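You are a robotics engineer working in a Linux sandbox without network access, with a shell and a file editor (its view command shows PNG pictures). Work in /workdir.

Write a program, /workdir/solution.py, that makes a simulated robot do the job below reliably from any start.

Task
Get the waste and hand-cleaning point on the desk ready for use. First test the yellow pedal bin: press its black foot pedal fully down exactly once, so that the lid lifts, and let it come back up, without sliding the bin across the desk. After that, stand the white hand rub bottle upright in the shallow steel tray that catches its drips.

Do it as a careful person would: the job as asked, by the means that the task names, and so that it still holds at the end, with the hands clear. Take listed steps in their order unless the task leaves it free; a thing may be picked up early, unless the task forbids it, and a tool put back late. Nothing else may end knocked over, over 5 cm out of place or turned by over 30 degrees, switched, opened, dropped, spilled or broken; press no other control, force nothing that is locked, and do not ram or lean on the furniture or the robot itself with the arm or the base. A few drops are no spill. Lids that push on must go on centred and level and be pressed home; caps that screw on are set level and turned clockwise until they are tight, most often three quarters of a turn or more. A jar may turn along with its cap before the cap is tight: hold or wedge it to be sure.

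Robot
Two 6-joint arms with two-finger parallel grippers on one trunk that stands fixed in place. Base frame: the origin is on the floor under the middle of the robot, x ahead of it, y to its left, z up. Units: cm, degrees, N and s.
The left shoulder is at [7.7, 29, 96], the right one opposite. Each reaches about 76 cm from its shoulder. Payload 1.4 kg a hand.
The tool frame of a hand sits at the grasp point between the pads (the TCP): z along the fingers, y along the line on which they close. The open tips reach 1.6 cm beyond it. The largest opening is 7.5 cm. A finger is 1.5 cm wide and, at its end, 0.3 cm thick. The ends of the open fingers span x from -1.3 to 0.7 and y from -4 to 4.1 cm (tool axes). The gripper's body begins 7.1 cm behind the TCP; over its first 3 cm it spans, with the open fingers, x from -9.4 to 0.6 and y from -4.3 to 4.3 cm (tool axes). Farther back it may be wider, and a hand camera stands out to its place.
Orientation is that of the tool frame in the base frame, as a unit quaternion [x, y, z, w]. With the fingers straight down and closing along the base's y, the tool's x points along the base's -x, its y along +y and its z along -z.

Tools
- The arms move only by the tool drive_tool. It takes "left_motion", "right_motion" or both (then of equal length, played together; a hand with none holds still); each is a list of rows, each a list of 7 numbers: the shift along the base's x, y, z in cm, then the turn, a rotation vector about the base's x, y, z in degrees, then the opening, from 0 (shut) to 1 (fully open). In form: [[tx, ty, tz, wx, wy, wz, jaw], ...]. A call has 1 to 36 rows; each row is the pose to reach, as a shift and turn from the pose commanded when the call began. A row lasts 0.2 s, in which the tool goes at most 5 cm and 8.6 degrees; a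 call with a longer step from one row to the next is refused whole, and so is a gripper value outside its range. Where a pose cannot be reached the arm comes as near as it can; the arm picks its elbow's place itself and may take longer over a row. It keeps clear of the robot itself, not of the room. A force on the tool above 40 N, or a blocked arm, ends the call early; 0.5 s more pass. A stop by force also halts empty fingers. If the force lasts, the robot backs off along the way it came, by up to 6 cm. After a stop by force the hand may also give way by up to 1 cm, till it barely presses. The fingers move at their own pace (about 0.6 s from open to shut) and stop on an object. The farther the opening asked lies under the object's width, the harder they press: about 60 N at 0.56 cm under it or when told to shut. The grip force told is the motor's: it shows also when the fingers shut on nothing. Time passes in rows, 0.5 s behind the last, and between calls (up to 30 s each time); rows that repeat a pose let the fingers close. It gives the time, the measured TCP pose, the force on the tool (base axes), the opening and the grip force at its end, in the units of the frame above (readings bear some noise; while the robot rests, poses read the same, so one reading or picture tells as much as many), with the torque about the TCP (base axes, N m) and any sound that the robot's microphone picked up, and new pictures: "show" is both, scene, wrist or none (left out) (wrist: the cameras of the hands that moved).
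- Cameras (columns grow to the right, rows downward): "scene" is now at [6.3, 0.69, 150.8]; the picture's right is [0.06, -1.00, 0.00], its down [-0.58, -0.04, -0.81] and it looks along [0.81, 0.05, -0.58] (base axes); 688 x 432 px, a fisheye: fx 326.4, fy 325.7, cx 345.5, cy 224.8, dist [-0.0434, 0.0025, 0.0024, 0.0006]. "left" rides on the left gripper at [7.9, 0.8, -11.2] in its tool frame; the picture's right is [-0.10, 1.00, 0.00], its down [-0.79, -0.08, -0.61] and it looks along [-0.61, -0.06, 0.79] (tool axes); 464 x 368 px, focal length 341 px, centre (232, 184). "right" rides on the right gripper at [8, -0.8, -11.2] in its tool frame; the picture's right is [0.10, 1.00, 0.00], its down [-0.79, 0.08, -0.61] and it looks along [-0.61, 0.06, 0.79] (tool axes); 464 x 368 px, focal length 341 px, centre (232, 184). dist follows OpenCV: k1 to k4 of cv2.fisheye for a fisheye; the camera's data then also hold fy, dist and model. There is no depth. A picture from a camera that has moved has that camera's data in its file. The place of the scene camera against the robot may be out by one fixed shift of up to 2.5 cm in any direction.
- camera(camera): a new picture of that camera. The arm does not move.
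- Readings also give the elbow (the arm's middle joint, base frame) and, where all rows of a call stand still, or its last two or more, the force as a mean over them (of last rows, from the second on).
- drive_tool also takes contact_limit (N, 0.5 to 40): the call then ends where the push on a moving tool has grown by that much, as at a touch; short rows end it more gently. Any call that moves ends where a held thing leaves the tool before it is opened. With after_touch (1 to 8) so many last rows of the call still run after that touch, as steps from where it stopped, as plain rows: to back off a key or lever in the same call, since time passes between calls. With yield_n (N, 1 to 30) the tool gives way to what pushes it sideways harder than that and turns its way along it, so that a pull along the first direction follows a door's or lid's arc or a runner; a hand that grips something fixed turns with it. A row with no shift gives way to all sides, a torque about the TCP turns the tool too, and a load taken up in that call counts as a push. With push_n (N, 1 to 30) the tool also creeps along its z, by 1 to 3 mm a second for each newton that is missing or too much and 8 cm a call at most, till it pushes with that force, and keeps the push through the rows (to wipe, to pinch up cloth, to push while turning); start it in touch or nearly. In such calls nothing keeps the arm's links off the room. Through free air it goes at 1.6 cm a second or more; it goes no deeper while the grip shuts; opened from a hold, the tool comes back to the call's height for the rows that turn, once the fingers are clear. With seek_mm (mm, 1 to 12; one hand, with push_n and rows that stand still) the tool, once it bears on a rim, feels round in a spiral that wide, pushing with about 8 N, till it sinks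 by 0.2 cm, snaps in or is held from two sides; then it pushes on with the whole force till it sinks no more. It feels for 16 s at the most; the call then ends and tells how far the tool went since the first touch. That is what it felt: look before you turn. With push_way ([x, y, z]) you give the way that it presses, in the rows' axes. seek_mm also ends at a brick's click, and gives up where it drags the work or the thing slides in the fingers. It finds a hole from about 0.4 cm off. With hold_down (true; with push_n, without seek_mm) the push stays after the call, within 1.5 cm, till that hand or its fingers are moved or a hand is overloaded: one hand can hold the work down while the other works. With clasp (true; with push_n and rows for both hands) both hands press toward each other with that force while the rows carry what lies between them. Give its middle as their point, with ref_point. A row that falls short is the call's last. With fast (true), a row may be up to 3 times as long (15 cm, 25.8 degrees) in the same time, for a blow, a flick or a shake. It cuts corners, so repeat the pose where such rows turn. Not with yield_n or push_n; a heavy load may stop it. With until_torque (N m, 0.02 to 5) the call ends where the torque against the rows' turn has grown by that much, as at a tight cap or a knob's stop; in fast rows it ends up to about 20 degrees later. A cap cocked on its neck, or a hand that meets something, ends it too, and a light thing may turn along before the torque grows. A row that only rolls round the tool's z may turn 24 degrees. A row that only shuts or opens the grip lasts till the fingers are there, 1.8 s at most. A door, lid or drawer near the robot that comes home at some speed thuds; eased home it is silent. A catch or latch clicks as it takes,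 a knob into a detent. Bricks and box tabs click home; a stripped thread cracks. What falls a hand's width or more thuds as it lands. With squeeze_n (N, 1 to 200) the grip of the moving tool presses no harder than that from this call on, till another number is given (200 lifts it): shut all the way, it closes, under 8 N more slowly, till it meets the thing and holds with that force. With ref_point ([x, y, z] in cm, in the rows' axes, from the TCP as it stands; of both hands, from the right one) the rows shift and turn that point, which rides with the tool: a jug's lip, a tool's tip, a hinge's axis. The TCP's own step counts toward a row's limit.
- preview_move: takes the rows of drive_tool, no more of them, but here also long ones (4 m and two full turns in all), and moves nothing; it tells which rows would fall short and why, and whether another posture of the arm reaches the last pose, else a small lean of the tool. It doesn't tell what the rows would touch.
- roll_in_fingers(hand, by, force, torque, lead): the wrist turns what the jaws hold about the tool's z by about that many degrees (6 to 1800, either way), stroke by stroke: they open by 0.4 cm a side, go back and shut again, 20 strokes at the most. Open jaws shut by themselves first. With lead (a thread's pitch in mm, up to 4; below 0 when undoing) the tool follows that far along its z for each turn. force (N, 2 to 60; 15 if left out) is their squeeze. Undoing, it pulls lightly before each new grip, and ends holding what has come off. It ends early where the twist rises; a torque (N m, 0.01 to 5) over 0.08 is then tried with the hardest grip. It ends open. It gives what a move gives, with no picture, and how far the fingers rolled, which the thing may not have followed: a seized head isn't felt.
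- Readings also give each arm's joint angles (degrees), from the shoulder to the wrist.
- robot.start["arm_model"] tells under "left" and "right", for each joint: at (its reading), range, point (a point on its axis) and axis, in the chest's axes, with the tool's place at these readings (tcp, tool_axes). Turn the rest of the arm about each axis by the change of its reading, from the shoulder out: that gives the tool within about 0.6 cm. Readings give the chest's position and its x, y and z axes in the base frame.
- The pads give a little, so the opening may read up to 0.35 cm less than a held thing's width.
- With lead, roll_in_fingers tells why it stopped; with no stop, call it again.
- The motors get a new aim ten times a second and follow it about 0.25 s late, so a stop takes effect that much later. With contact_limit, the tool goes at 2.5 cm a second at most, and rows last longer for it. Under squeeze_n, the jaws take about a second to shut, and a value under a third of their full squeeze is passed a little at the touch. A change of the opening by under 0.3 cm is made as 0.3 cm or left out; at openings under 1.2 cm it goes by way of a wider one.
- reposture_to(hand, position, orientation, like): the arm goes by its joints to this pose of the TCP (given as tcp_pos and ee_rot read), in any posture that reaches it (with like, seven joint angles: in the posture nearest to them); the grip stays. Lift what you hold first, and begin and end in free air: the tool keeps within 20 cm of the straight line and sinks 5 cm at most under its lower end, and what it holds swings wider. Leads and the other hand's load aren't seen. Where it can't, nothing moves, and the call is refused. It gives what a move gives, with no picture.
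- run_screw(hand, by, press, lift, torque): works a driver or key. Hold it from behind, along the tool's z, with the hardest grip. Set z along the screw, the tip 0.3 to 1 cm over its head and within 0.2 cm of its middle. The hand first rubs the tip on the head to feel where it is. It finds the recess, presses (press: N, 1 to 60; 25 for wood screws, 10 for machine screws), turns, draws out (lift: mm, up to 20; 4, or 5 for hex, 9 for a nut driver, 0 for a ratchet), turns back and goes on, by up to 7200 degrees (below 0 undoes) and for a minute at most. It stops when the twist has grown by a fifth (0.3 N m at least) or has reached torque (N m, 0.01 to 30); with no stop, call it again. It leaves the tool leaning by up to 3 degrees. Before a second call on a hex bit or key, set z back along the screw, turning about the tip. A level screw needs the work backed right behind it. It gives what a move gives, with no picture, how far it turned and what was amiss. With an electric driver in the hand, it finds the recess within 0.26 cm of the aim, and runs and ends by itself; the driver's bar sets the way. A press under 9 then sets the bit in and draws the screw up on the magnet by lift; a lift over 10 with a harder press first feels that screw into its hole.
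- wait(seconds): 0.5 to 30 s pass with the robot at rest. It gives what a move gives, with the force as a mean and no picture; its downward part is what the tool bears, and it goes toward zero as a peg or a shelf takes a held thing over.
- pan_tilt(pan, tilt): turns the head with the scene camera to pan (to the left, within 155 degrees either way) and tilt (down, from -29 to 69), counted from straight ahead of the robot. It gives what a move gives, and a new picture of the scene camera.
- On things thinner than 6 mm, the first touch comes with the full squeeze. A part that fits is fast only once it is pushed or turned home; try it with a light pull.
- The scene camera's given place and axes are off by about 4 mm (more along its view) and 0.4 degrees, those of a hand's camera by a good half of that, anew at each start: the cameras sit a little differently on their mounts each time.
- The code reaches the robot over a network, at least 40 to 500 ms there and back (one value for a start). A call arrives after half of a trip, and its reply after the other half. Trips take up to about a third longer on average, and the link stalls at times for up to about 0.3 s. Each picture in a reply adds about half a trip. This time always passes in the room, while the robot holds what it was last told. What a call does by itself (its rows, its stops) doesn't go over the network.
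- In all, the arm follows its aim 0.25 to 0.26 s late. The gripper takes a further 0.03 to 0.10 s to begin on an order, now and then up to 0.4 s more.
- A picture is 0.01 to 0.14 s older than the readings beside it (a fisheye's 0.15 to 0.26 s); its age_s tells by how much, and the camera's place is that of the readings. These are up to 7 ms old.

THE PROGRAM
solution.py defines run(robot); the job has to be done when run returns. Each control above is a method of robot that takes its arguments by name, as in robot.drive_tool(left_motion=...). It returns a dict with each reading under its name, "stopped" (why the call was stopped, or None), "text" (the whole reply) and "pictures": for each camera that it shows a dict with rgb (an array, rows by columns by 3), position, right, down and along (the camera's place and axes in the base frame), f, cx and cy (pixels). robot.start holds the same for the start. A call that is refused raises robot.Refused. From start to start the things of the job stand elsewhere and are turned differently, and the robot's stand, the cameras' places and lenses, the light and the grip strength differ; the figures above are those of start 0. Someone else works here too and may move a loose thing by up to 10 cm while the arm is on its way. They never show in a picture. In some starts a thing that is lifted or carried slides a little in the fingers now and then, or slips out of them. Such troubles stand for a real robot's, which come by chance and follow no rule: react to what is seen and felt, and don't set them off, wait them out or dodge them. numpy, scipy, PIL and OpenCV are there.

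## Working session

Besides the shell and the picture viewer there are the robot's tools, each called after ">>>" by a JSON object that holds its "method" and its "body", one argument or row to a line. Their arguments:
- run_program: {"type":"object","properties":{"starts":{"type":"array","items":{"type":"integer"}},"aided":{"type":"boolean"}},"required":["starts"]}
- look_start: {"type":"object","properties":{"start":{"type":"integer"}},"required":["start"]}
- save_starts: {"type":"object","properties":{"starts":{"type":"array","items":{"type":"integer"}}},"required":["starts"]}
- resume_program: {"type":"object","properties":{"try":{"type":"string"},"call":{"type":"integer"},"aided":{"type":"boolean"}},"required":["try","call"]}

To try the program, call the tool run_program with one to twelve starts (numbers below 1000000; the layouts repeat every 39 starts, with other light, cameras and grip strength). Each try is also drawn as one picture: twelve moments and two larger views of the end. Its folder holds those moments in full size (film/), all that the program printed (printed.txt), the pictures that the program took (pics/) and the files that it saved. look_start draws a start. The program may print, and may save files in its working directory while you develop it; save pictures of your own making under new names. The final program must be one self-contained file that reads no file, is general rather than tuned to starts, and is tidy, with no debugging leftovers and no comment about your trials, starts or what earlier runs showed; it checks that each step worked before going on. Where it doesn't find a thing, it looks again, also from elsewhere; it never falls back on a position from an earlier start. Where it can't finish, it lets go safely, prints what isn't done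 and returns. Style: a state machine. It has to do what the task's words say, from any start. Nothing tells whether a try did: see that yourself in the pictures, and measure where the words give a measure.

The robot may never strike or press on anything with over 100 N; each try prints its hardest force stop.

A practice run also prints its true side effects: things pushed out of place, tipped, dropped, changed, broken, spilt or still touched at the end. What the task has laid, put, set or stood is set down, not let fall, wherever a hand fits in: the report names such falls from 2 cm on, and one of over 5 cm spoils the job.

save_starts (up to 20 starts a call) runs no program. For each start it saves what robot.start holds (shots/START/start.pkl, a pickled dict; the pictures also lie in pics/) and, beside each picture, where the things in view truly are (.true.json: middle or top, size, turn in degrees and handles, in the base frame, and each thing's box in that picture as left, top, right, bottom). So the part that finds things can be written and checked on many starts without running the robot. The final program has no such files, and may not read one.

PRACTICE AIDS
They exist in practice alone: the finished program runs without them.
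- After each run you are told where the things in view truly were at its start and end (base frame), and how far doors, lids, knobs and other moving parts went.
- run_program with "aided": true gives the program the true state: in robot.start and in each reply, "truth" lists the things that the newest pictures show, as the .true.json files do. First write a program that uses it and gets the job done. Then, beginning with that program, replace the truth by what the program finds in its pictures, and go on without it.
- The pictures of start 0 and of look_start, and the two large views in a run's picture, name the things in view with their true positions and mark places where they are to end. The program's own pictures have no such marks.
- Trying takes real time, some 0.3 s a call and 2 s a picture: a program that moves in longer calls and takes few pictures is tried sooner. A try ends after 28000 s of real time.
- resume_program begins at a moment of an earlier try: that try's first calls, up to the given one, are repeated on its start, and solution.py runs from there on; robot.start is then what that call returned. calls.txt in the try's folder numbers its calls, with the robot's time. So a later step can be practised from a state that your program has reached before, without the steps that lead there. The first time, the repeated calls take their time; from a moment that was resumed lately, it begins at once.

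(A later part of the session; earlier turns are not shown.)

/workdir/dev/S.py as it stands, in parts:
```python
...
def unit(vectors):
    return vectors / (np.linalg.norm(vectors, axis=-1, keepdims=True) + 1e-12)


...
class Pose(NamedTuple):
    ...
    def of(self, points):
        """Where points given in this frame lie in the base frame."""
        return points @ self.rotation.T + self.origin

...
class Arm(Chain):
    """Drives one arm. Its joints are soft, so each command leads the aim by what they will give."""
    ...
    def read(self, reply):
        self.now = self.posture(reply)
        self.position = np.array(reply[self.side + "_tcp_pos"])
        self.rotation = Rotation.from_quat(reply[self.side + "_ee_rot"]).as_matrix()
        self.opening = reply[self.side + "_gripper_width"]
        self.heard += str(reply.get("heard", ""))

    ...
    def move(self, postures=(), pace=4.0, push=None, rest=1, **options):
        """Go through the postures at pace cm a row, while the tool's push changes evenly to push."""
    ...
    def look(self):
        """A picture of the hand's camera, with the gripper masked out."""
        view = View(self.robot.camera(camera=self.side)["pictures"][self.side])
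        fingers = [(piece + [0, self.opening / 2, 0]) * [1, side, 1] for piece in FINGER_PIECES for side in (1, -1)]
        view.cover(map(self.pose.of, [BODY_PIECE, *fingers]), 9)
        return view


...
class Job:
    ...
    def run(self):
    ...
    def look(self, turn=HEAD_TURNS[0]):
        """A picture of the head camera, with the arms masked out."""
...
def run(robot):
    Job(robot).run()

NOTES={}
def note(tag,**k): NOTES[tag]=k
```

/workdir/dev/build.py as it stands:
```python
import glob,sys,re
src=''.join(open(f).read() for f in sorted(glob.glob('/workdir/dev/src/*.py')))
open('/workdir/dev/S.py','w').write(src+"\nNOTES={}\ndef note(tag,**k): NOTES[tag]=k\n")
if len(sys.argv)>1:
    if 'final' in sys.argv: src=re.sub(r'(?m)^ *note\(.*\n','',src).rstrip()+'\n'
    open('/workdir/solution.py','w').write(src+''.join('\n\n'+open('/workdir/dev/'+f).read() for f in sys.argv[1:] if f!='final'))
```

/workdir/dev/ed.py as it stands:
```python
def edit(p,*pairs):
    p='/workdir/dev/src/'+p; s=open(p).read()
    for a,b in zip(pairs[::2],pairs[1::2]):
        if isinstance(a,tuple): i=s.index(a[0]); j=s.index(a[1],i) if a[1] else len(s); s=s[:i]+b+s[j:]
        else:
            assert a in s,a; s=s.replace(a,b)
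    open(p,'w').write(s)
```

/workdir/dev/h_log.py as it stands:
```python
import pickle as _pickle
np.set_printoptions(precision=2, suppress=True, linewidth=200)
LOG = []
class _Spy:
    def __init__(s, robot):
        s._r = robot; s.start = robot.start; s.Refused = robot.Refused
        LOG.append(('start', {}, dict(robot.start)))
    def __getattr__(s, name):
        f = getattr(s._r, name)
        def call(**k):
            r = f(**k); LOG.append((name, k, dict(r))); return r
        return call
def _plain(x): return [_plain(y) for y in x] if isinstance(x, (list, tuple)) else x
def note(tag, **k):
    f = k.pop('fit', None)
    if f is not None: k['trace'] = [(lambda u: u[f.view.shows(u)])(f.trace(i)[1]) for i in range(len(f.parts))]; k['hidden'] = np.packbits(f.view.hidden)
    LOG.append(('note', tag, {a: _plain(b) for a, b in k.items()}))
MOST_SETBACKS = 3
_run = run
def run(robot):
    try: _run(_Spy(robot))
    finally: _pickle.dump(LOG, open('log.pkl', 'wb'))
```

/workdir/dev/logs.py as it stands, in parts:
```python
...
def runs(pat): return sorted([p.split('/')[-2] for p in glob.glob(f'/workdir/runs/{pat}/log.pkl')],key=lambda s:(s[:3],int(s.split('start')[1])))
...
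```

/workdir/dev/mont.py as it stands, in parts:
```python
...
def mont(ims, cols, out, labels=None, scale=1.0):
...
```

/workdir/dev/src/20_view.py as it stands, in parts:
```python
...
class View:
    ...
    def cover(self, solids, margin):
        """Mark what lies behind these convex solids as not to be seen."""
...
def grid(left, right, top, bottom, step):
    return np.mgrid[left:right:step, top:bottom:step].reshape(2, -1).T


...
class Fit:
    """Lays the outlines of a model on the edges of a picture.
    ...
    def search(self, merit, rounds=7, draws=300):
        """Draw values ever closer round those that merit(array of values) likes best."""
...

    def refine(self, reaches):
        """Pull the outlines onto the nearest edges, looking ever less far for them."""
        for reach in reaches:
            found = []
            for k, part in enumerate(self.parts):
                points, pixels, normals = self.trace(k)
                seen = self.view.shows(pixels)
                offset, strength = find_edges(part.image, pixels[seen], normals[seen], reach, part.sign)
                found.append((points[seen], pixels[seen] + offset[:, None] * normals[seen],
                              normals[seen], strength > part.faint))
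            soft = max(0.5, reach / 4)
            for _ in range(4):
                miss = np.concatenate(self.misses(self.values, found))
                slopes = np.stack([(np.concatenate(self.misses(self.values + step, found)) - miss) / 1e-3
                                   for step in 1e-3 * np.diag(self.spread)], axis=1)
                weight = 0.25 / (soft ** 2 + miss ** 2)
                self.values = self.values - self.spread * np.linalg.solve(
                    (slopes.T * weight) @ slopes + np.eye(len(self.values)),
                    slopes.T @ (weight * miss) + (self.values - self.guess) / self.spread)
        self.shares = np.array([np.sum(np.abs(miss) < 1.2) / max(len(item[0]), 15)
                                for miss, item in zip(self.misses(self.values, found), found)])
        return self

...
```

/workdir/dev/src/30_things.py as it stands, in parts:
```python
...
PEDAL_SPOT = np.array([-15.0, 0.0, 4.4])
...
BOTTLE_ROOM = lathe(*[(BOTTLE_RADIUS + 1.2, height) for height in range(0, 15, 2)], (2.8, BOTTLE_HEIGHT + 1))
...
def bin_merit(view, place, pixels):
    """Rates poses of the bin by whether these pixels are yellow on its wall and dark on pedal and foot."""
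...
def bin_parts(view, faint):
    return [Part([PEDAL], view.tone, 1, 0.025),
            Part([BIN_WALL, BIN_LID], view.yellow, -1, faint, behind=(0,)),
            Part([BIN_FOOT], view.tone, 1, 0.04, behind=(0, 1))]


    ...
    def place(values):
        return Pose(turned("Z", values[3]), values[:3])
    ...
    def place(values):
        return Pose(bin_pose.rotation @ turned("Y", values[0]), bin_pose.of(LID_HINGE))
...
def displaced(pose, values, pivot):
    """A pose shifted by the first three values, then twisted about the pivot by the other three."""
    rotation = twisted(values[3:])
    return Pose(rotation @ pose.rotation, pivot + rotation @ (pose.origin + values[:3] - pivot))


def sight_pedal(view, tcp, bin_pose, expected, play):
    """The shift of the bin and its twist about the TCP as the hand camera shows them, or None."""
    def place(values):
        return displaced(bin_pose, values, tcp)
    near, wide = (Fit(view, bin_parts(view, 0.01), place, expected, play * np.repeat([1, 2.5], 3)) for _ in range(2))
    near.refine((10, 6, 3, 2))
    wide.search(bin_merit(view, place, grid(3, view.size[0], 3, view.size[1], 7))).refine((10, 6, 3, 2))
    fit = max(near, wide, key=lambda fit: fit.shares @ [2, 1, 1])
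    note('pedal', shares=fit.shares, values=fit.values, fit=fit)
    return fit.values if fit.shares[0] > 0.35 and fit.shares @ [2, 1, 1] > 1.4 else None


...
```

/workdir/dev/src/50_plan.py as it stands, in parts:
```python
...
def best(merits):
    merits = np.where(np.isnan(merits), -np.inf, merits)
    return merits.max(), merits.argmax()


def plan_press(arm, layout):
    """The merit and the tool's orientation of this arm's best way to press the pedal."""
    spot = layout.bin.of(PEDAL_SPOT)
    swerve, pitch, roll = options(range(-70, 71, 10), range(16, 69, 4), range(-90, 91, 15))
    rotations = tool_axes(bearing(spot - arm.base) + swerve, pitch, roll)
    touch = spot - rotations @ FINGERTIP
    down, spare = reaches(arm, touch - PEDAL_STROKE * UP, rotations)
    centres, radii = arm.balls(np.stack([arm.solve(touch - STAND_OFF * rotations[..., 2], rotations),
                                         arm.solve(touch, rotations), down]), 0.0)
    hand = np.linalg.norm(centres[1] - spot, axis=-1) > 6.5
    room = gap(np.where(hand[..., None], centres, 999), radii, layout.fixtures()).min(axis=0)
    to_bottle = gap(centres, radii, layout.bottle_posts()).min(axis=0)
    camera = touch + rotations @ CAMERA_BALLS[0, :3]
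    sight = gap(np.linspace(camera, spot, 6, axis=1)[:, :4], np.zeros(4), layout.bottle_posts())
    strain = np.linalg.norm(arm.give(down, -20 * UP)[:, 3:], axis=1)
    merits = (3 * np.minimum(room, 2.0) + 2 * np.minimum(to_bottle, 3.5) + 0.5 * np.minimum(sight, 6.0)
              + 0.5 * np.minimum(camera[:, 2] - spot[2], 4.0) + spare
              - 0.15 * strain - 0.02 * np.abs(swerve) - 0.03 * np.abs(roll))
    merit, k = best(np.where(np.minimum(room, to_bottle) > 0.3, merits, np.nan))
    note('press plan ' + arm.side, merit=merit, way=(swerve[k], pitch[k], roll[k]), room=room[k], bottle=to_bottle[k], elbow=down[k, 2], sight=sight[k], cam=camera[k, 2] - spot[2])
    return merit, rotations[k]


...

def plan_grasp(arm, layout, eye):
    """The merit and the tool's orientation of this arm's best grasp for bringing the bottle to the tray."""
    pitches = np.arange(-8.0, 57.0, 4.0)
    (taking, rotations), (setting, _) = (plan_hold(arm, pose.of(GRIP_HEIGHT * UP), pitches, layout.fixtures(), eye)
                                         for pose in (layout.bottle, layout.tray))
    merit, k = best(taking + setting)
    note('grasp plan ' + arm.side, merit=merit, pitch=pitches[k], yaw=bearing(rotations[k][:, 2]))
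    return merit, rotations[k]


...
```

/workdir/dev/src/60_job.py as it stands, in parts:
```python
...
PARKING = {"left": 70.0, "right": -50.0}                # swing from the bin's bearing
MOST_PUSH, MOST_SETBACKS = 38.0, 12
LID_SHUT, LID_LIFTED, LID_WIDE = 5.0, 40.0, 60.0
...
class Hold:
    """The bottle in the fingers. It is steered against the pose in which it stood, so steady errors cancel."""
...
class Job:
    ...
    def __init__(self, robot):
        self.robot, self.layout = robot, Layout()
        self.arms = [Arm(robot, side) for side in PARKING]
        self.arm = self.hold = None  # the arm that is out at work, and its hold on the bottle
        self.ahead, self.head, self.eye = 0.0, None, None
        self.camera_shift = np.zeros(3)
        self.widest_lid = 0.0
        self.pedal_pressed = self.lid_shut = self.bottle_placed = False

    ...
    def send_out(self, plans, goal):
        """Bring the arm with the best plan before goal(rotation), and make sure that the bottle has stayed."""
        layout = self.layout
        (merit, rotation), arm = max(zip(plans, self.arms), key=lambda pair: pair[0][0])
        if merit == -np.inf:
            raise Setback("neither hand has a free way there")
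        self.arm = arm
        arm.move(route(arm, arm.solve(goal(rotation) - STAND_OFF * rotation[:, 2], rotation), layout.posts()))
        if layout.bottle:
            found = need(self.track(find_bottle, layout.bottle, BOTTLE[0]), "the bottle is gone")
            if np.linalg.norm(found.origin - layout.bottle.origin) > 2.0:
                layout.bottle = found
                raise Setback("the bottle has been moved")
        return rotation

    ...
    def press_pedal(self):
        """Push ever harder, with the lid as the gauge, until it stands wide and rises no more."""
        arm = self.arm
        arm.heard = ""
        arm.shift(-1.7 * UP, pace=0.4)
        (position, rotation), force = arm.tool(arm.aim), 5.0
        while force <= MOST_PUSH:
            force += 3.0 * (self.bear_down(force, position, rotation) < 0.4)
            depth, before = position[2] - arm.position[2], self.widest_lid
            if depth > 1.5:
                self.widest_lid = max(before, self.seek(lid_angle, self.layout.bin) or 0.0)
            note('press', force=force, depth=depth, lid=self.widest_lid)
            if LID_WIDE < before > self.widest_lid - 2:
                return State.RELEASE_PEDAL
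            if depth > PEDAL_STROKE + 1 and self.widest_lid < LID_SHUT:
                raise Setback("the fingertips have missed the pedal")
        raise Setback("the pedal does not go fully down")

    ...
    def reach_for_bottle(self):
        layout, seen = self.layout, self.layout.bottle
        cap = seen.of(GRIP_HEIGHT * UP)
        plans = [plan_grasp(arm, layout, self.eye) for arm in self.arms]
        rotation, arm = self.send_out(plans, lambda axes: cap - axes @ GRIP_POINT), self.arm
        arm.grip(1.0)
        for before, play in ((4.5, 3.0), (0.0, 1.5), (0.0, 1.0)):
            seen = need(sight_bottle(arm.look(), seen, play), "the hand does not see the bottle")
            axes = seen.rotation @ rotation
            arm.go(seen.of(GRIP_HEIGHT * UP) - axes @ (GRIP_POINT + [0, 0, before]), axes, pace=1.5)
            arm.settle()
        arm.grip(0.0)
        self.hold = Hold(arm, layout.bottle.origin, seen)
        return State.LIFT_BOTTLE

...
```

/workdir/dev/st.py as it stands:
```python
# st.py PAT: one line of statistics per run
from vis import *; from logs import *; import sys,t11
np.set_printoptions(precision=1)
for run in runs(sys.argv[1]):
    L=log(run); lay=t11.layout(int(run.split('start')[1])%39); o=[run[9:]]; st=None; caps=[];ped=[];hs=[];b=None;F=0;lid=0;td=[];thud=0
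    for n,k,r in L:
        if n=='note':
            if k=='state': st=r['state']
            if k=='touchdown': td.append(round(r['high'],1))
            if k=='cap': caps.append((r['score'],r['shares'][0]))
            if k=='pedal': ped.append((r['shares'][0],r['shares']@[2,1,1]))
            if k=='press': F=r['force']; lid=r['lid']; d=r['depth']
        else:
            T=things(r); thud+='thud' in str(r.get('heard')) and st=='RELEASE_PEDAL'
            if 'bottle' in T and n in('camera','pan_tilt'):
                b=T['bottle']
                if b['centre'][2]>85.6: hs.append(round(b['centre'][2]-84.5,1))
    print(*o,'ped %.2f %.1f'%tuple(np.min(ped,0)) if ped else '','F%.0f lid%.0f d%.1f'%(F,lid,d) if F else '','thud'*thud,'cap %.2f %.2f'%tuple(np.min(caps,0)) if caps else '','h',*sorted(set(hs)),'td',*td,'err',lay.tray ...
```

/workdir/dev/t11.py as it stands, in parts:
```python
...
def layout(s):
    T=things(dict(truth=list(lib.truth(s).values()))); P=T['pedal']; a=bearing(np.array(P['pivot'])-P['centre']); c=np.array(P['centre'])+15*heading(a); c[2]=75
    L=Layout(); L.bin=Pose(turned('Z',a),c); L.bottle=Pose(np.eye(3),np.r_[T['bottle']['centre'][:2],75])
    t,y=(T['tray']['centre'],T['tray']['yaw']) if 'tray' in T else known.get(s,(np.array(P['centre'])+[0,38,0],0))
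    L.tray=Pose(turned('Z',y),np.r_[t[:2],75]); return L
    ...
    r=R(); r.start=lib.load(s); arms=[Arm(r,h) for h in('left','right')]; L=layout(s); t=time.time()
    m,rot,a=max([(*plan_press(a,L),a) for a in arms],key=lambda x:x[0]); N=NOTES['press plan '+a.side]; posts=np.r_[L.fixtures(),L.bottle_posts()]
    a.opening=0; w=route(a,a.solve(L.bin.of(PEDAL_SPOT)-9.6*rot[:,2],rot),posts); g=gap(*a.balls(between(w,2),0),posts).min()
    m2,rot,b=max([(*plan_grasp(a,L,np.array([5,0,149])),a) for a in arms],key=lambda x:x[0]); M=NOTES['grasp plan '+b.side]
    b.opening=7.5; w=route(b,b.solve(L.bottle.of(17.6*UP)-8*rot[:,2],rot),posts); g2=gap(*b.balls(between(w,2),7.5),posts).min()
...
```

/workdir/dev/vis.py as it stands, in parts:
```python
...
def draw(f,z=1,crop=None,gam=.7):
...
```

>>> {"method": "run_program", "body": {
  "starts": [70,72,87,88,89,90,91,92,93,94,95,96],
  "aided": true
}}

```text
start 70: the program ran to its end; ended at 146 s after 73 calls; force stops 0; side effects: none; picture: runs/015_start70/film.png
truly, at the start (base frame, cm): soiled waste bin pedal middle [64.3, -17.5, 78.9], turned to -0.0 degrees (shut 0.0, open 6.0); hand rub bottle middle [75.7, 0.7, 84.5], turned 154.0 degrees; instrument tray top [64.5, 25.9, 75.3], turned -45.0 degrees; instrument tray middle [64.5, 25.9, 75.9], turned -45.0 degrees
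truly, at the end (base frame, cm): soiled waste bin pedal middle [64.3, -17.5, 78.9], turned to -0.0 degrees (shut 0.0, open 6.0); hand rub bottle middle [64.7, 25.6, 84.9], turned 143.0 degrees; instrument tray top [64.5, 26.0, 75.3], turned -45.0 degrees
truly, parts that move: soiled waste bin pedal turns from 0 (shut) to 6 (open) degrees: -0 at the start, -0 to 6.5 on the way, -0 at the end; soiled waste bin lid turns from 0 (shut) to 94 (open) degrees: -0 at the start, -0 to 19.8 on the way, -0 at the end

start 72: the program ran to its end; ended at 113 s after 68 calls; force stops 0; side effects: none; picture: runs/015_start72/film.png
truly, at the start (base frame, cm): soiled waste bin pedal middle [33.9, -64.0, 78.9], turned to -0.0 degrees (shut 0.0, open 6.0); hand rub bottle middle [33.9, -54.0, 84.5], turned 59.0 degrees; instrument tray top [59.7, -34.6, 75.3], turned 78.0 degrees; instrument tray middle [59.7, -34.6, 75.9], turned 78.0 degrees
truly, at the end (base frame, cm): soiled waste bin pedal middle [33.9, -64.0, 78.9], turned to -0.0 degrees (shut 0.0, open 6.0); hand rub bottle middle [59.5, -35.3, 84.9], turned 97.0 degrees; instrument tray top [59.7, -34.6, 75.3], turned 78.0 degrees; treatment plan sheet middle [11.9, -87.4, 75.0], its own corners [[-6.2, -86.4, 75.0], [5.0, -104.2, 75.1], [30.1, -88.3, 75.1], [18.9, -70.6, 75.0]], 100% lying open
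truly, parts that move: soiled waste bin pedal turns from 0 (shut) to 6 (open) degrees: -0 at the start, -0 to 6.5 on the way, -0 at the end; soiled waste bin lid turns from 0 (shut) to 94 (open) degrees: -0 at the start, -0 to 20.6 on the way, -0 at the end; desk phone nine key slides from 0 (shut) to 2 (open) mm: -0 at the start, -0 to -0 on the way, -0 at the end

start 87: the program ran to its end; ended at 124 s after 70 calls; force stops 0; side effects: none; picture: runs/015_start87/film.png
truly, at the start (base frame, cm): soiled waste bin pedal middle [59.3, -1.2, 78.9], turned to -0.0 degrees (shut 0.0, open 6.0); hand rub bottle middle [57.4, 17.2, 84.5], turned -5.0 degrees; instrument tray top [53.6, 31.1, 75.3], turned 4.0 degrees; instrument tray middle [53.6, 31.1, 75.9], turned 4.0 degrees
truly, at the end (base frame, cm): soiled waste bin pedal middle [59.3, -1.2, 78.9], turned to -0.0 degrees (shut 0.0, open 6.0); hand rub bottle middle [53.6, 31.3, 84.9], turned 7.0 degrees
truly, parts that move: soiled waste bin pedal turns from 0 (shut) to 6 (open) degrees: -0 at the start, -0 to 6.5 on the way, -0 at the end; soiled waste bin lid turns from 0 (shut) to 94 (open) degrees: -0 at the start, -0 to 19.6 on the way, -0 at the end; desk phone zero key slides from 0 (shut) to 2 (open) mm: -0 at the start, -0 to -0 on the way, -0 at the end; desk phone nine key slides from 0 (shut) to 2 (open) mm: -0 at the start, -0 to -0 on the way, -0 at the end

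start 88: the program ran to its end; ended at 142 s after 69 calls; force stops 0; side effects: none; picture: runs/015_start88/film.png
truly, at the start (base frame, cm): soiled waste bin pedal middle [58.8, -14.1, 78.9], turned to -0.0 degrees (shut 0.0, open 6.0); hand rub bottle middle [55.0, -5.0, 84.5], turned 173.0 degrees; instrument tray top [63.1, 24.4, 75.3], turned -148.0 degrees; instrument tray middle [63.1, 24.4, 75.9], turned -148.0 degrees
truly, at the end (base frame, cm): soiled waste bin pedal middle [58.8, -14.1, 78.9], turned to -0.0 degrees (shut 0.0, open 6.0); hand rub bottle middle [62.4, 24.3, 84.9], turned -157.0 degrees
truly, parts that move: soiled waste bin pedal turns from 0 (shut) to 6 (open) degrees: -0 at the start, -0 to 6.5 on the way, -0 at the end; soiled waste bin lid turns from 0 (shut) to 94 (open) degrees: -0 at the start, -0 to 35.4 on the way, -0 at the end; wall spot switch turns from -9 (shut) to 9 (open) degrees: 9 at the start, 9 to 9 on the way, 9 at the end

start 89: the program ran to its end; ended at 131 s after 69 calls; force stops 0; side effects: none; picture: runs/015_start89/film.png
truly, at the start (base frame, cm): soiled waste bin pedal middle [68.0, -18.7, 78.9], turned to -0.0 degrees (shut 0.0, open 6.0); hand rub bottle middle [63.7, -8.0, 84.5], turned 3.0 degrees; instrument tray top [64.3, 17.0, 75.3], turned 56.0 degrees; instrument tray middle [64.3, 17.0, 75.9], turned 56.0 degrees
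truly, at the end (base frame, cm): soiled waste bin pedal middle [68.0, -18.7, 78.9], turned to -0.0 degrees (shut 0.0, open 6.0); hand rub bottle middle [63.4, 17.1, 84.9], turned 25.0 degrees
truly, parts that move: soiled waste bin pedal turns from 0 (shut) to 6 (open) degrees: -0 at the start, -0 to 6.5 on the way, -0 at the end; soiled waste bin lid turns from 0 (shut) to 94 (open) degrees: -0 at the start, -0 to 25.6 on the way, -0 at the end

start 90: the program ran to its end; ended at 115 s after 67 calls; force stops 0; side effects: none; picture: runs/015_start90/film.png
truly, at the start (base frame, cm): soiled waste bin pedal middle [60.4, -19.7, 78.9], turned to -0.0 degrees (shut 0.0, open 6.0); hand rub bottle middle [65.0, 6.2, 84.5], turned 107.0 degrees; instrument tray top [70.5, 22.8, 75.3], turned -96.0 degrees; instrument tray middle [70.5, 22.8, 75.9], turned -96.0 degrees
truly, at the end (base frame, cm): soiled waste bin pedal middle [60.4, -19.7, 78.9], turned to -0.0 degrees (shut 0.0, open 6.0); hand rub bottle middle [70.7, 21.4, 84.9], turned 114.0 degrees; instrument tray top [70.5, 22.8, 75.3], turned -96.0 degrees
truly, parts that move: soiled waste bin pedal turns from 0 (shut) to 6 (open) degrees: -0 at the start, -0 to 6.5 on the way, -0 at the end; soiled waste bin lid turns from 0 (shut) to 94 (open) degrees: -0 at the start, -0 to 16.4 on the way, -0 at the end; desk phone zero key slides from 0 (shut) to 2 (open) mm: -0 at the start, -0 to -0 on the way, -0 at the end; desk phone nine key slides from 0 (shut) to 2 (open) mm: -0 at the start, -0 to -0 on the way, -0 at the end

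start 91: the program ran to its end; ended at 130 s after 66 calls; force stops 0; side effects: none; picture: runs/015_start91/film.png
truly, at the start (base frame, cm): soiled waste bin pedal middle [55.4, -24.6, 78.9], turned to -0.0 degrees (shut 0.0, open 6.0); hand rub bottle middle [64.4, -7.0, 84.5], turned 168.0 degrees; instrument tray top [65.8, 13.2, 75.3], turned 122.0 degrees; instrument tray middle [65.8, 13.2, 75.9], turned 122.0 degrees
truly, at the end (base frame, cm): soiled waste bin pedal middle [55.4, -24.6, 78.9], turned to -0.0 degrees (shut 0.0, open 6.0); hand rub bottle middle [65.4, 13.7, 84.9], turned -173.0 degrees
truly, parts that move: soiled waste bin pedal turns from 0 (shut) to 6 (open) degrees: -0 at the start, -0 to 6.5 on the way, -0 at the end; soiled waste bin lid turns from 0 (shut) to 94 (open) degrees: -0 at the start, -0 to 36.5 on the way, -0 at the end

start 92: the program ran to its end; ended at 103 s after 43 calls; force stops 0; side effects: none; picture: runs/015_start92/film.png
truly, at the start (base frame, cm): soiled waste bin pedal middle [74.2, -13.1, 78.9], turned to -0.0 degrees (shut 0.0, open 6.0); hand rub bottle middle [64.0, 0.3, 84.5], turned 86.0 degrees; instrument tray top [72.7, 17.7, 75.3], turned 22.0 degrees
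truly, at the end (base frame, cm): soiled waste bin pedal middle [74.2, -13.1, 78.9], turned to -0.0 degrees (shut 0.0, open 6.0); hand rub bottle middle [64.0, 0.3, 84.5], turned 86.0 degrees; instrument tray top [72.7, 17.7, 75.3], turned 22.0 degrees
truly, parts that move: soiled waste bin pedal turns from 0 (shut) to 6 (open) degrees: -0 at the start, -0 to -0 on the way, -0 at the end; soiled waste bin lid turns from 0 (shut) to 94 (open) degrees: -0 at the start, -0 to -0 on the way, -0 at the end
AIM_AT_PEDAL: the hand does not see the pedal
AIM_AT_PEDAL: the hand does not see the pedal
AIM_AT_PEDAL: the hand does not see the pedal
AIM_AT_PEDAL: the hand does not see the pedal
Not done: the pedal was not seen to go fully down.
Not done: the bottle was not seen standing in the tray.

start 93: the program ran to its end; ended at 123 s after 68 calls; force stops 0; side effects: none; picture: runs/015_start93/film.png
truly, at the start (base frame, cm): soiled waste bin pedal middle [63.9, -5.1, 78.9], turned to -0.0 degrees (shut 0.0, open 6.0); hand rub bottle middle [55.8, 6.7, 84.5], turned 49.0 degrees; instrument tray middle [61.2, 34.0, 75.9], turned -179.0 degrees
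truly, at the end (base frame, cm): soiled waste bin pedal middle [63.9, -5.1, 78.9], turned to -0.0 degrees (shut 0.0, open 6.0); hand rub bottle middle [60.6, 32.7, 84.9], turned 70.0 degrees
truly, parts that move: soiled waste bin pedal turns from 0 (shut) to 6 (open) degrees: -0 at the start, -0 to 6.5 on the way, -0 at the end; soiled waste bin lid turns from 0 (shut) to 94 (open) degrees: -0 at the start, -0 to 21.8 on the way, -0 at the end; desk phone nine key slides from 0 (shut) to 2 (open) mm: -0 at the start, -0 to -0 on the way, -0 at the end

start 94: the program ran to its end; ended at 199 s after 114 calls; force stops 0; side effects: none; picture: runs/015_start94/film.png
truly, at the start (base frame, cm): soiled waste bin pedal middle [60.5, -6.9, 78.9], turned to -0.0 degrees (shut 0.0, open 6.0); hand rub bottle middle [55.3, 8.2, 84.5], turned 145.0 degrees; instrument tray top [62.1, 27.9, 75.3], turned 76.0 degrees; instrument tray middle [62.1, 27.9, 75.9], turned 76.0 degrees
truly, at the end (base frame, cm): soiled waste bin pedal middle [60.5, -6.9, 78.9], turned to -0.0 degrees (shut 0.0, open 6.0); hand rub bottle middle [62.2, 27.5, 84.9], turned 167.0 degrees
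truly, parts that move: soiled waste bin pedal turns from 0 (shut) to 6 (open) degrees: -0 at the start, -0 to 6.5 on the way, -0 at the end; soiled waste bin lid turns from 0 (shut) to 94 (open) degrees: -0 at the start, -0 to 25.5 on the way, -0 at the end; desk phone nine key slides from 0 (shut) to 2 (open) mm: -0 at the start, -0 to -0 on the way, -0 at the end
LIFT_BOTTLE: the left arm stopped: stopped in row 5 (left hand): the held thing left the tool; the commanded pose is now the measured one
CARRY_BOTTLE: the left arm stopped: stopped in row 4 (left hand): the held thing left the tool; the commanded pose is now the measured one

start 95: the program ran to its end; ended at 157 s after 97 calls; force stops 0; side effects: none; picture: runs/015_start95/film.png
truly, at the start (base frame, cm): soiled waste bin pedal middle [56.3, -13.3, 78.9], turned to -0.0 degrees (shut 0.0, open 6.0); hand rub bottle middle [54.7, 4.4, 84.5], turned 10.0 degrees; instrument tray top [60.4, 17.3, 75.3], turned -8.0 degrees; instrument tray middle [60.4, 17.3, 75.9], turned -8.0 degrees
truly, at the end (base frame, cm): soiled waste bin pedal middle [56.3, -13.3, 78.9], turned to -0.0 degrees (shut 0.0, open 6.0); hand rub bottle middle [60.8, 17.2, 84.9], turned 21.0 degrees; instrument tray top [60.4, 17.3, 75.3], turned -8.0 degrees
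truly, parts that move: soiled waste bin pedal turns from 0 (shut) to 6 (open) degrees: -0 at the start, -0 to 6.5 on the way, -0 at the end; soiled waste bin lid turns from 0 (shut) to 94 (open) degrees: -0 at the start, -0 to 22.2 on the way, -0 at the end; desk phone nine key slides from 0 (shut) to 2 (open) mm: -0 at the start, -0 to -0 on the way, -0 at the end
LIFT_BOTTLE: the left arm stopped: stopped in row 4 (left hand): the held thing left the tool; the commanded pose is now the measured one

start 96: the program ran to its end; ended at 140 s after 67 calls; force stops 0; side effects: none; picture: runs/015_start96/film.png
truly, at the start (base frame, cm): soiled waste bin pedal middle [63.3, -9.1, 78.9], turned to -0.0 degrees (shut 0.0, open 6.0); hand rub bottle middle [57.2, 6.0, 84.5], turned -58.0 degrees; instrument tray middle [60.2, 31.2, 75.9], turned 148.0 degrees
truly, at the end (base frame, cm): soiled waste bin pedal middle [63.3, -9.1, 78.9], turned to -0.0 degrees (shut 0.0, open 6.0); hand rub bottle middle [60.0, 30.9, 84.9], turned -32.0 degrees
truly, parts that move: soiled waste bin pedal turns from 0 (shut) to 6 (open) degrees: -0 at the start, -0 to 6.5 on the way, -0 at the end; soiled waste bin lid turns from 0 (shut) to 94 (open) degrees: -0 at the start, -0 to 23.4 on the way, -0 at the end; desk phone zero key slides from 0 (shut) to 2 (open) mm: -0 at the start, -0 to -0 on the way, -0 at the end; desk phone nine key slides from 0 (shut) to 2 (open) mm: -0 at the start, -0 to -0 on the way, -0 at the end; cove light switch turns from -9 (shut) to 9 (open) degrees: 9 at the start, 9 to 9 on the way, 9 at the end
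```

```bash
cd /workdir/dev && python3 st.py '015*'
```

```text
70 ped 0.57 3.0 F20 lid67 d2.7 thud cap 0.56 0.81 h 2.8 3.7 td -0.3 err [ 0.4 -0.1]
72 ped 0.84 3.5 F20 lid67 d2.4 thud cap 0.45 0.87 h 3.7 3.8 td -0.1 err [-0.7  0.1]
87 ped 0.57 2.8 F20 lid67 d2.7 thud cap 0.39 0.91 h 3.3 3.4 td 0.1 err [0.  0.2]
88 ped 0.37 1.9 F20 lid67 d2.8 thud cap 0.47 0.80 h 3.2 3.6 td -0.3 err [ 0.6 -0.3]
89 ped 0.53 2.5 F20 lid68 d2.9 thud cap 0.54 0.90 h 2.9 3.6 td -0.1 err [-0.4  0.8]
90 ped 0.59 3.0 F20 lid68 d2.6 thud cap 0.48 0.78 h 3.5 3.9 td -0.0 err [1.5 0.4]
91 ped 0.66 3.2 F20 lid67 d2.5 thud cap 0.49 0.89 h 3.2 3.5 td -0.1 err [0.6 0.1]
92 ped 0.23 1.6    h td err [-14.6 -12.9]
93 ped 0.57 3.0 F20 lid68 d2.7 thud cap 0.45 0.93 h 3.4 3.6 td -0.0 err [0.6 1.3]
94 ped 0.60 3.0 F23 lid68 d3.4 thud cap 0.54 0.92 h 2.9 3.0 3.1 td 0.1 err [-0.3 -0.3]
95 ped 0.56 3.0 F20 lid68 d3.3 thud cap 0.48 0.77 h 3.2 3.8 3.9 td 0.1 err [ 0.4 -0. ]
96 ped 0.55 2.9 F20 lid68 d2.9 thud cap 0.44 0.91 h 3.1 3.6 td 0.1 err [0.  0.4]
```

```bash
cd /workdir/dev && cat show.py; python3 tl.py '015_start92' AIM WITHDRAW | head -24 | cut -c1-140; python3 tl.py '015_start88' AIM PRESS | grep pedal; python3 show.py '015_start92' pedal 3 1 0 3; cp ../view/z.png ../view/a.png;  python3 show.py '015_start88' pedal 3 1 0 3
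```

```text
# show.py run tags [cols scale first count]: pictures with the fits noted after them
import sys,cv2; from logs import *; from mont import mont
np.set_printoptions(precision=2,suppress=True,linewidth=200)
def fits(run,tags):
    pic=None
    for n,k,r in log(run):
        if n!='note' and r.get('pictures'): pic=list(r['pictures'].items())[0]
        if n=='note' and k in tags:
            im=pic[1]['rgb'][...,::-1]; im=(255*(im/255.)**.75).astype(np.uint8).copy()
            if 'hidden' in r:
                h=np.unpackbits(r['hidden'])[:im.shape[0]*im.shape[1]].reshape(im.shape[:2]); cv2.drawContours(im,cv2.findContours(h,cv2.RETR_LIST,cv2.CHAIN_APPROX_NONE)[0],-1,(255,0,255),1)
                for i,t in enumerate(r['trace']):
                    for u in t: cv2.circle(im,tuple(np.rint(u).astype(int).tolist()),1,[(0,0,255),(255,0,0),(0,200,0)][i%3],-1)
            yield (im[::-1,::-1].copy() if pic[0]!='scene' else im),{a:b for a,b in r.items() if a not in('trace','hidden','fits')}
if __name__=='__main__':
    ims=[]; a=sys.argv+[None]*4; first=int(a[5] or 0); cnt=int(a[6] or 99)
    for run in runs(a[1]):
        for im,r in list(fits(run,a[2].split(',')))[first:][:cnt]: ims.append(im); print(run,*[np.round(v,2) for v in r.values()])
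    mont(ims,int(a[3] or 4),'../view/z.png',scale=float(a[4] or 1))
== 015_start92
AIM_AT_PEDAL
      press plan left -inf [-70.  16. -90.] 99.0 nan nan 1.76 3.75
      press plan right 26.44 [ 10.  36. -60.] 2.03 3.29 54.27 15.86 4.56
  21.3 [ 67.4 -16.5  85.5] p35.4 [-5  0  1] 7.5 
    scene -0.0 [64.0, 0.3, 84.5] 0
      scan 0.92
  24.4 [ 67.4 -16.5  85.5] p35.3 [-3 -1  1] 0.0 
    right -0.0 [64.0, 0.3, 84.5] 0
      pedal [0.3 1.  0. ] [-2.4 -1.5  1.7  2.5 -6.1  4.1]
AIM_AT_PEDAL
      press plan left -inf [-70.  16. -90.] 99.0 nan nan 1.73 3.75
      press plan right 26.52 [ 10.  36. -60.] 2.03 3.33 54.44 15.89 4.56
  45.7 [ 67.2 -16.6  85.3] p36.2 [-2 -1  3] 0.0 
    scene -0.0 [64.0, 0.3, 84.5] 0
      scan 0.89
    right -0.0 [64.0, 0.3, 84.5] 0
      pedal [0.3 1.  0.1] [-1.9 -1.4  1.4  2.8 -6.4  5.2]
AIM_AT_PEDAL
      press plan left -inf [-70.  16. -90.] 99.0 nan nan 1.72 3.75
      press plan right 26.56 [ 10.  36. -60.] 2.03 3.36 54.44 15.92 4.56
  66.2 [ 67.4 -16.7  85.5] p35.7 [ 0 -1  2] 0.0 
    scene -0.0 [64.0, 0.3, 84.5] 0
      scan 0.89
      pedal [0.6 0.6 0.9] [-0.2 -0.4  0.1  2.6 -1.5 -1.8]
      pedal [0.5 0.8 0.7] [-0.  -0.3  0.1  2.7 -1.9 -2. ]
      pedal [0.4 0.4 0.7] [ 0.1  0.1  0.1  2.5 -2.3 -2. ]
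015_start92 [0.28 1.   0.  ] [-2.37 -1.47  1.73  2.49 -6.1   4.09]
015_start92 [0.27 1.   0.13] [-1.85 -1.36  1.35  2.84 -6.39  5.16]
015_start92 [0.36 0.98 0.07] [-2.16 -1.32  1.78  1.73 -5.45  4.93]
015_start88 [0.59 0.6  0.91] [-0.16 -0.41  0.06  2.63 -1.47 -1.82]
015_start88 [0.54 0.79 0.73] [-0.02 -0.26  0.09  2.66 -1.85 -1.98]
015_start88 [0.37 0.41 0.72] [ 0.05  0.08  0.12  2.48 -2.33 -1.97]
```

View /workdir/view/a.png

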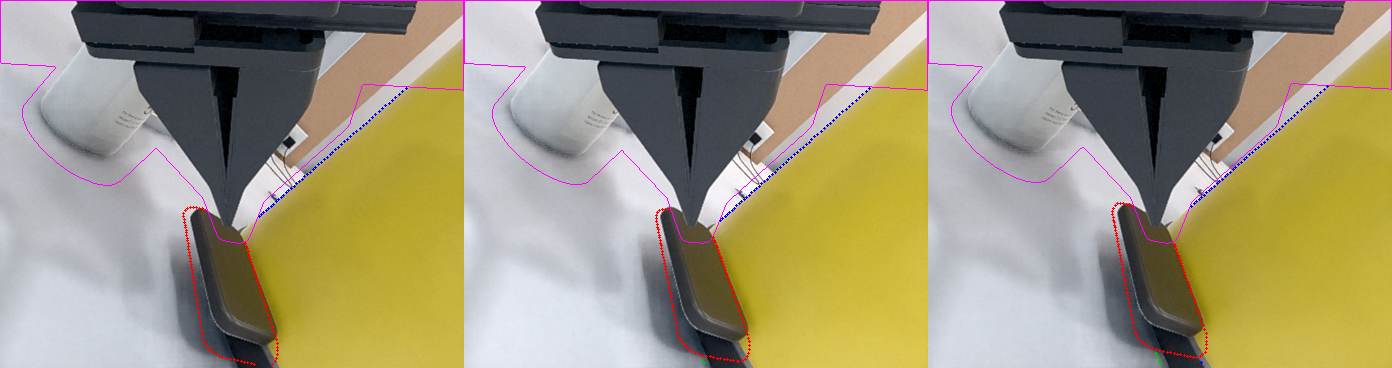

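View /workdir/view/z.png

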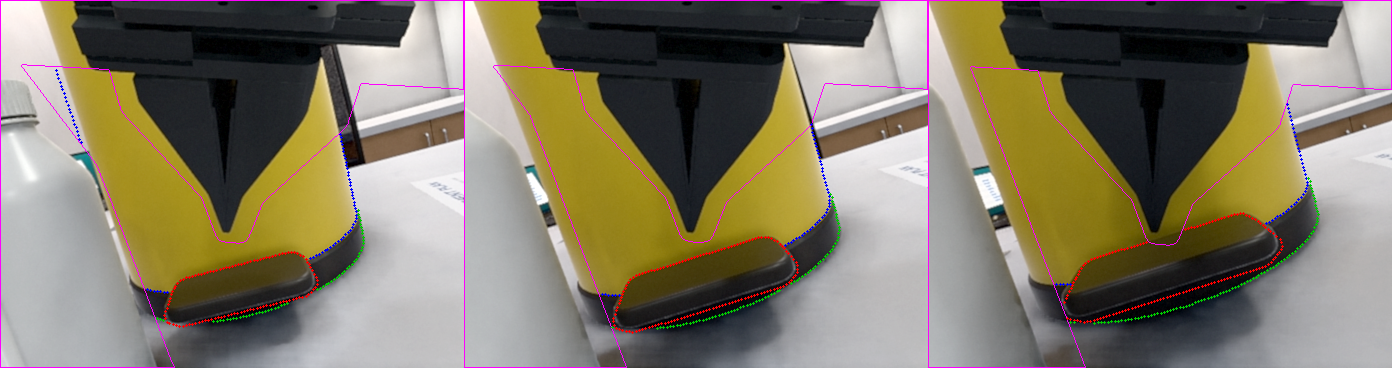

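```bash
cd /workdir/dev && python3 - <<'E'
from ed import edit
edit('30_things.py',('    near, wide = (Fit','    note(\'pedal\''),'''    parts, spread = bin_parts(view, 0.01), play * np.repeat([1, 2.5], 3)
    pixels = grid(3, view.size[0], 3, view.size[1], 7)
    rough = Fit(view, parts, place, expected, spread).search(bin_merit(view, place, pixels)).values
    # Shadow and gloss make the pedal's dark patch too large or too small, so its distance is tried out.
    ray = np.append(unit(place(rough).of(PEDAL_SPOT) - view.eye), np.zeros(3))
    starts = [expected] + [rough + farther * play * ray for farther in (-1, 0, 0.7, 1.4, 2.1)]
    fit = max((Fit(view, parts, place, expected, spread).refine((10, 6, 3, 2), start) for start in starts),
              key=lambda fit: fit.shares @ [2, 1, 1])
''')
edit('20_view.py','''    def refine(self, reaches):
        """Pull the outlines onto the nearest edges, looking ever less far for them."""
''','''    def refine(self, reaches, start=None):
        """Pull the outlines onto the nearest edges, looking ever less far for them."""
        self.values = self.values if start is None else start
''')
E
python3 build.py && cat > t12.py <<'E'
# replay pedal looks
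from vis import *; from logs import *; import sys,S
from multiprocessing import Pool
np.set_printoptions(precision=1)
class R:
    def __init__(s,st): s.start=st
    def camera(s,camera): return s.pic
def looks(run,tag):
    L=log(run); rb=R(L[0][2]); arms={h:Arm(rb,h) for h in('left','right')}; k0=0; lay=None
    for n,k,r in L:
        if n=='drive_tool':
            for a in arms.values(): a.read(r)
        if n=='camera': rb.pic=r; side=k['camera']
        if n=='note' and k=='survey': lay={a:(Pose(*b) if b else None) for a,b in r.items()}; k0=0
        if n=='note' and k==tag: yield k0,arms[side],lay,r; k0+=1
def one(run):
    out=[run[2:3]+run[9:].rjust(4)]; ims=[]; n=0
    for k,a,lay,r in looks(run,'pedal'):
        if k==0: seen=np.zeros(6); n+=1
        if seen is None or n>2: continue
        v=a.look(); old=seen
        if lay['bottle']: v.cover([displaced(lay['bottle'],seen,a.position).of(BOTTLE_ROOM)],0)
        seen=sight_pedal(v,a.position,lay['bin'],seen,(1.4,.4,.25)[k]); N=S.NOTES['pedal']
        out+=['%.2f/%.1f'%(N['shares'][0],N['shares']@[2,1,1]),(N['values']-old)[:3]]
        if N['shares']@[2,1,1]<2.6: ims.append(draw(N['fit'])[::-1,::-1])
    return out,ims
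if __name__=='__main__':
  ims=[]
  with Pool(2) as P:
    for o,i in P.imap(one,runs(sys.argv[1])): print(*o); ims+=i
  if ims: mont(ims[:6],3,'../view/z.png',scale=.9)
E
OMP_NUM_THREADS=1 python3 t12.py '01[345]*'
```

```text
3  39 0.78/3.2 [-1.4 -0.6  2. ] 0.89/3.5 [-0.6 -0.   0.3] 0.87/3.3 [ 0.1 -0.2 -0. ]
3  41 0.90/3.7 [-1.1 -0.3  0.4] 0.86/3.6 [ 0.  -0.1  0.1] 0.59/3.0 [ 0.1 -0.2  0.1]
3  44 0.91/3.7 [-0.3 -1.   0.6] 0.74/3.4 [ 0. -0.  0.] 0.59/3.1 [-0.  -0.   0.1]
3  47 0.93/3.8 [ 0.6 -0.5  0.8] 0.88/3.7 [0.  0.3 0. ] 0.61/3.0 [-0.   0.1  0.1]
3  56 0.86/3.7 [0.4 0.9 0.8] 0.80/3.5 [ 0.   0.1 -0. ] 0.59/3.1 [ 0.1 -0.2  0. ]
3  67 0.94/3.9 [-1.4 -0.3  0.5] 0.94/3.6 [ 0.  -0.2  0.1] 0.83/3.5 [-0.   0.2  0. ]
3  70 0.84/3.6 [-0.7  0.2 -0.3] 0.80/3.6 [0. 0. 0.] 0.57/3.0 [ 0. -0.  0.]
3  72 0.64/2.8 [-0.8  0.2  1. ] 0.76/3.4 [-1.2 -0.6  0.8]
4  67 0.94/3.8 [-1.4 -0.3  0.5] 0.94/3.8 [0.  0.  0.1] 0.85/3.5 [ 0.  -0.2 -0. ]
4  70 0.87/3.7 [-0.7  0.1 -0.3] 0.80/3.6 [0.  0.  0.1] 0.58/3.1 [-0. -0.  0.]
4  72 0.92/3.7 [-1.5 -0.6  0.6] 0.89/3.7 [ 0.1 -0.   0.1] 0.84/3.5 [ 0. -0.  0.]
4  78 0.61/2.7 [-0.9 -0.1  1.9] 0.89/3.0 [ 0.1 -0.1  0.1] 0.87/2.6 [ 0.1 -0.  -0. ]
4  80 0.86/3.3 [-0.4  2.   0.4] 0.84/3.2 [-0.1  0.1  0.1] 0.79/3.1 [ 0.  -0.3  0.1]
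4  81 0.92/3.8 [-0.9  1.2  0.3] 0.89/3.7 [ 0.1  0.1 -0. ] 0.64/3.2 [ 0.  -0.1  0. ]
4  82 0.88/3.7 [-1.6 -0.6  0.1] 0.86/3.7 [ 0. -0.  0.] 0.56/3.0 [0. 0. 0.]
4  83 0.95/3.8 [-0.3  0.2  0.6] 0.69/3.3 [ 0.1 -0.   0.1] 0.70/3.2 [ 0.1 -0.   0. ]
4  84 0.89/3.7 [-0.8  1.8  0.1] 0.89/3.6 [-0.   0.2  0. ] 0.60/2.9 [ 0.1 -0.3  0. ]
4  85 0.91/3.6 [-1.4  1.   1.5] 0.67/3.1 [-0.   0.1  0.1] 0.62/3.0 [ 0.1 -0.3  0. ]
4  86 0.92/3.7 [ 0.9 -0.2  0.8] 0.85/3.6 [-0.   0.3  0.1] 0.62/3.0 [-0.  0.  0.]
5  70 0.86/3.7 [-0.7  0.2 -0.3] 0.80/3.6 [-0.   0.   0.1] 0.57/3.0 [-0.  0.  0.]
5  72 0.90/3.7 [-1.5 -0.6  0.6] 0.89/3.7 [ 0.1 -0.   0.1] 0.87/3.5 [ 0.1 -0.   0. ]
5  87 0.90/3.5 [ 0.9 -1.   0.1] 0.68/3.1 [-0.   0.2  0. ] 0.57/2.8 [-0.  0.  0.]
5  88 0.59/2.7 [-0.2 -0.4  0.1] 0.54/2.6 [0.1 0.2 0. ] 0.49/2.2 [-0.1  0.4  0.2]
5  89 0.63/2.8 [-2.2  2.1  0.3] 0.66/3.3 [ 1.1 -0.4 -0.2] 0.56/3.0 [ 0.1 -0.2 -0. ]
5  90 0.91/3.7 [-1.  -0.1 -0.3] 0.81/3.6 [0. 0. 0.] 0.59/3.0 [ 0. -0.  0.]
5  91 0.92/3.7 [ 0.4 -1.5 -0.8] 0.89/3.7 [-0.  -0.   0.1] 0.66/3.2 [0.  0.1 0. ]
5  92 0.93/3.5 [-0.5  0.7  1.2] 0.95/3.6 [-0.4  0.7  1.1]
5  93 0.90/3.7 [-1.  -0.5  0. ] 0.68/3.2 [ 0.  -0.1  0. ] 0.57/3.0 [ 0. -0. -0.]
5  94 0.95/3.8 [-0.9  1.7  1.4] 0.77/3.4 [-0.   0.   0.1] 0.60/3.0 [ 0.2 -0.3 -0. ]
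5  95 0.85/3.6 [-0.1  0.1  0.9] 0.64/3.2 [-0.   0.2  0. ] 0.56/3.0 [ 0.1 -0.2 -0. ]
5  96 0.90/3.7 [-1.2  0.5  0.4] 0.74/3.3 [-0.   0.   0.1] 0.55/2.9 [ 0.  -0.1 -0. ]
```

```bash
cd /workdir/dev && python3 - <<'E'
from ed import edit
edit('50_plan.py','''def plan_press(arm, layout):''','''def staleness(rotations, tried):
    """A cost for orientations like those that have been tried in vain."""
    return sum(2.0 * (np.sum(rotations * rotation, axis=(-1, -2)) > 1 + 2 * np.cos(np.radians(18))) for rotation in tried)


def plan_press(arm, layout, tried):''',
'- 0.02 * np.abs(swerve) - 0.03 * np.abs(roll))','- 0.02 * np.abs(swerve) - 0.03 * np.abs(roll) - staleness(rotations, tried))',
'def plan_grasp(arm, layout, eye):','def plan_grasp(arm, layout, tried, eye):','best(taking + setting)','best(taking + setting - staleness(rotations, tried))')
edit('60_job.py','plan_press(arm, layout)','plan_press(arm, layout, self.tried)','plan_grasp(arm, layout, self.eye)','plan_grasp(arm, layout, self.tried, self.eye)',
'''        self.arm = arm
        arm.move(route''','''        self.arm = arm
        self.tried.append(rotation)
        arm.move(route''',
'''        self.ahead, self.head''','''        self.tried = []              # orientations in which a hand has been sent out in vain
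        self.ahead, self.head''',
'''        self.hold = Hold(arm, layout.bottle.origin, seen)
''','''        self.hold, self.tried = Hold(arm, layout.bottle.origin, seen), []
''',
'''            if LID_WIDE < before > self.widest_lid - 2:
''','''            if before > LID_WIDE and self.widest_lid < before + 2:
                self.tried = []
''')
E
sed -i 's/plan_press(a,L)/plan_press(a,L,[])/; s/plan_grasp(a,L,/plan_grasp(a,L,[],/' t11.py; sed -i 's/MOST_SETBACKS = 3/MOST_SETBACKS = 5/' h_log.py; python3 build.py h_log.py; python3 t11.py | tail -3
```

```text
37 r [ 0 44  0] 2.0 14.9 el62 s20 c3 way6.3 | r 47.5 p20 y39 way5.0
38 r [ 0 44  0] 2.0 14.0 el129 s21 c3 way6.2 | l 49.0 p36 y-34 way4.9
0.5234832763671875
```

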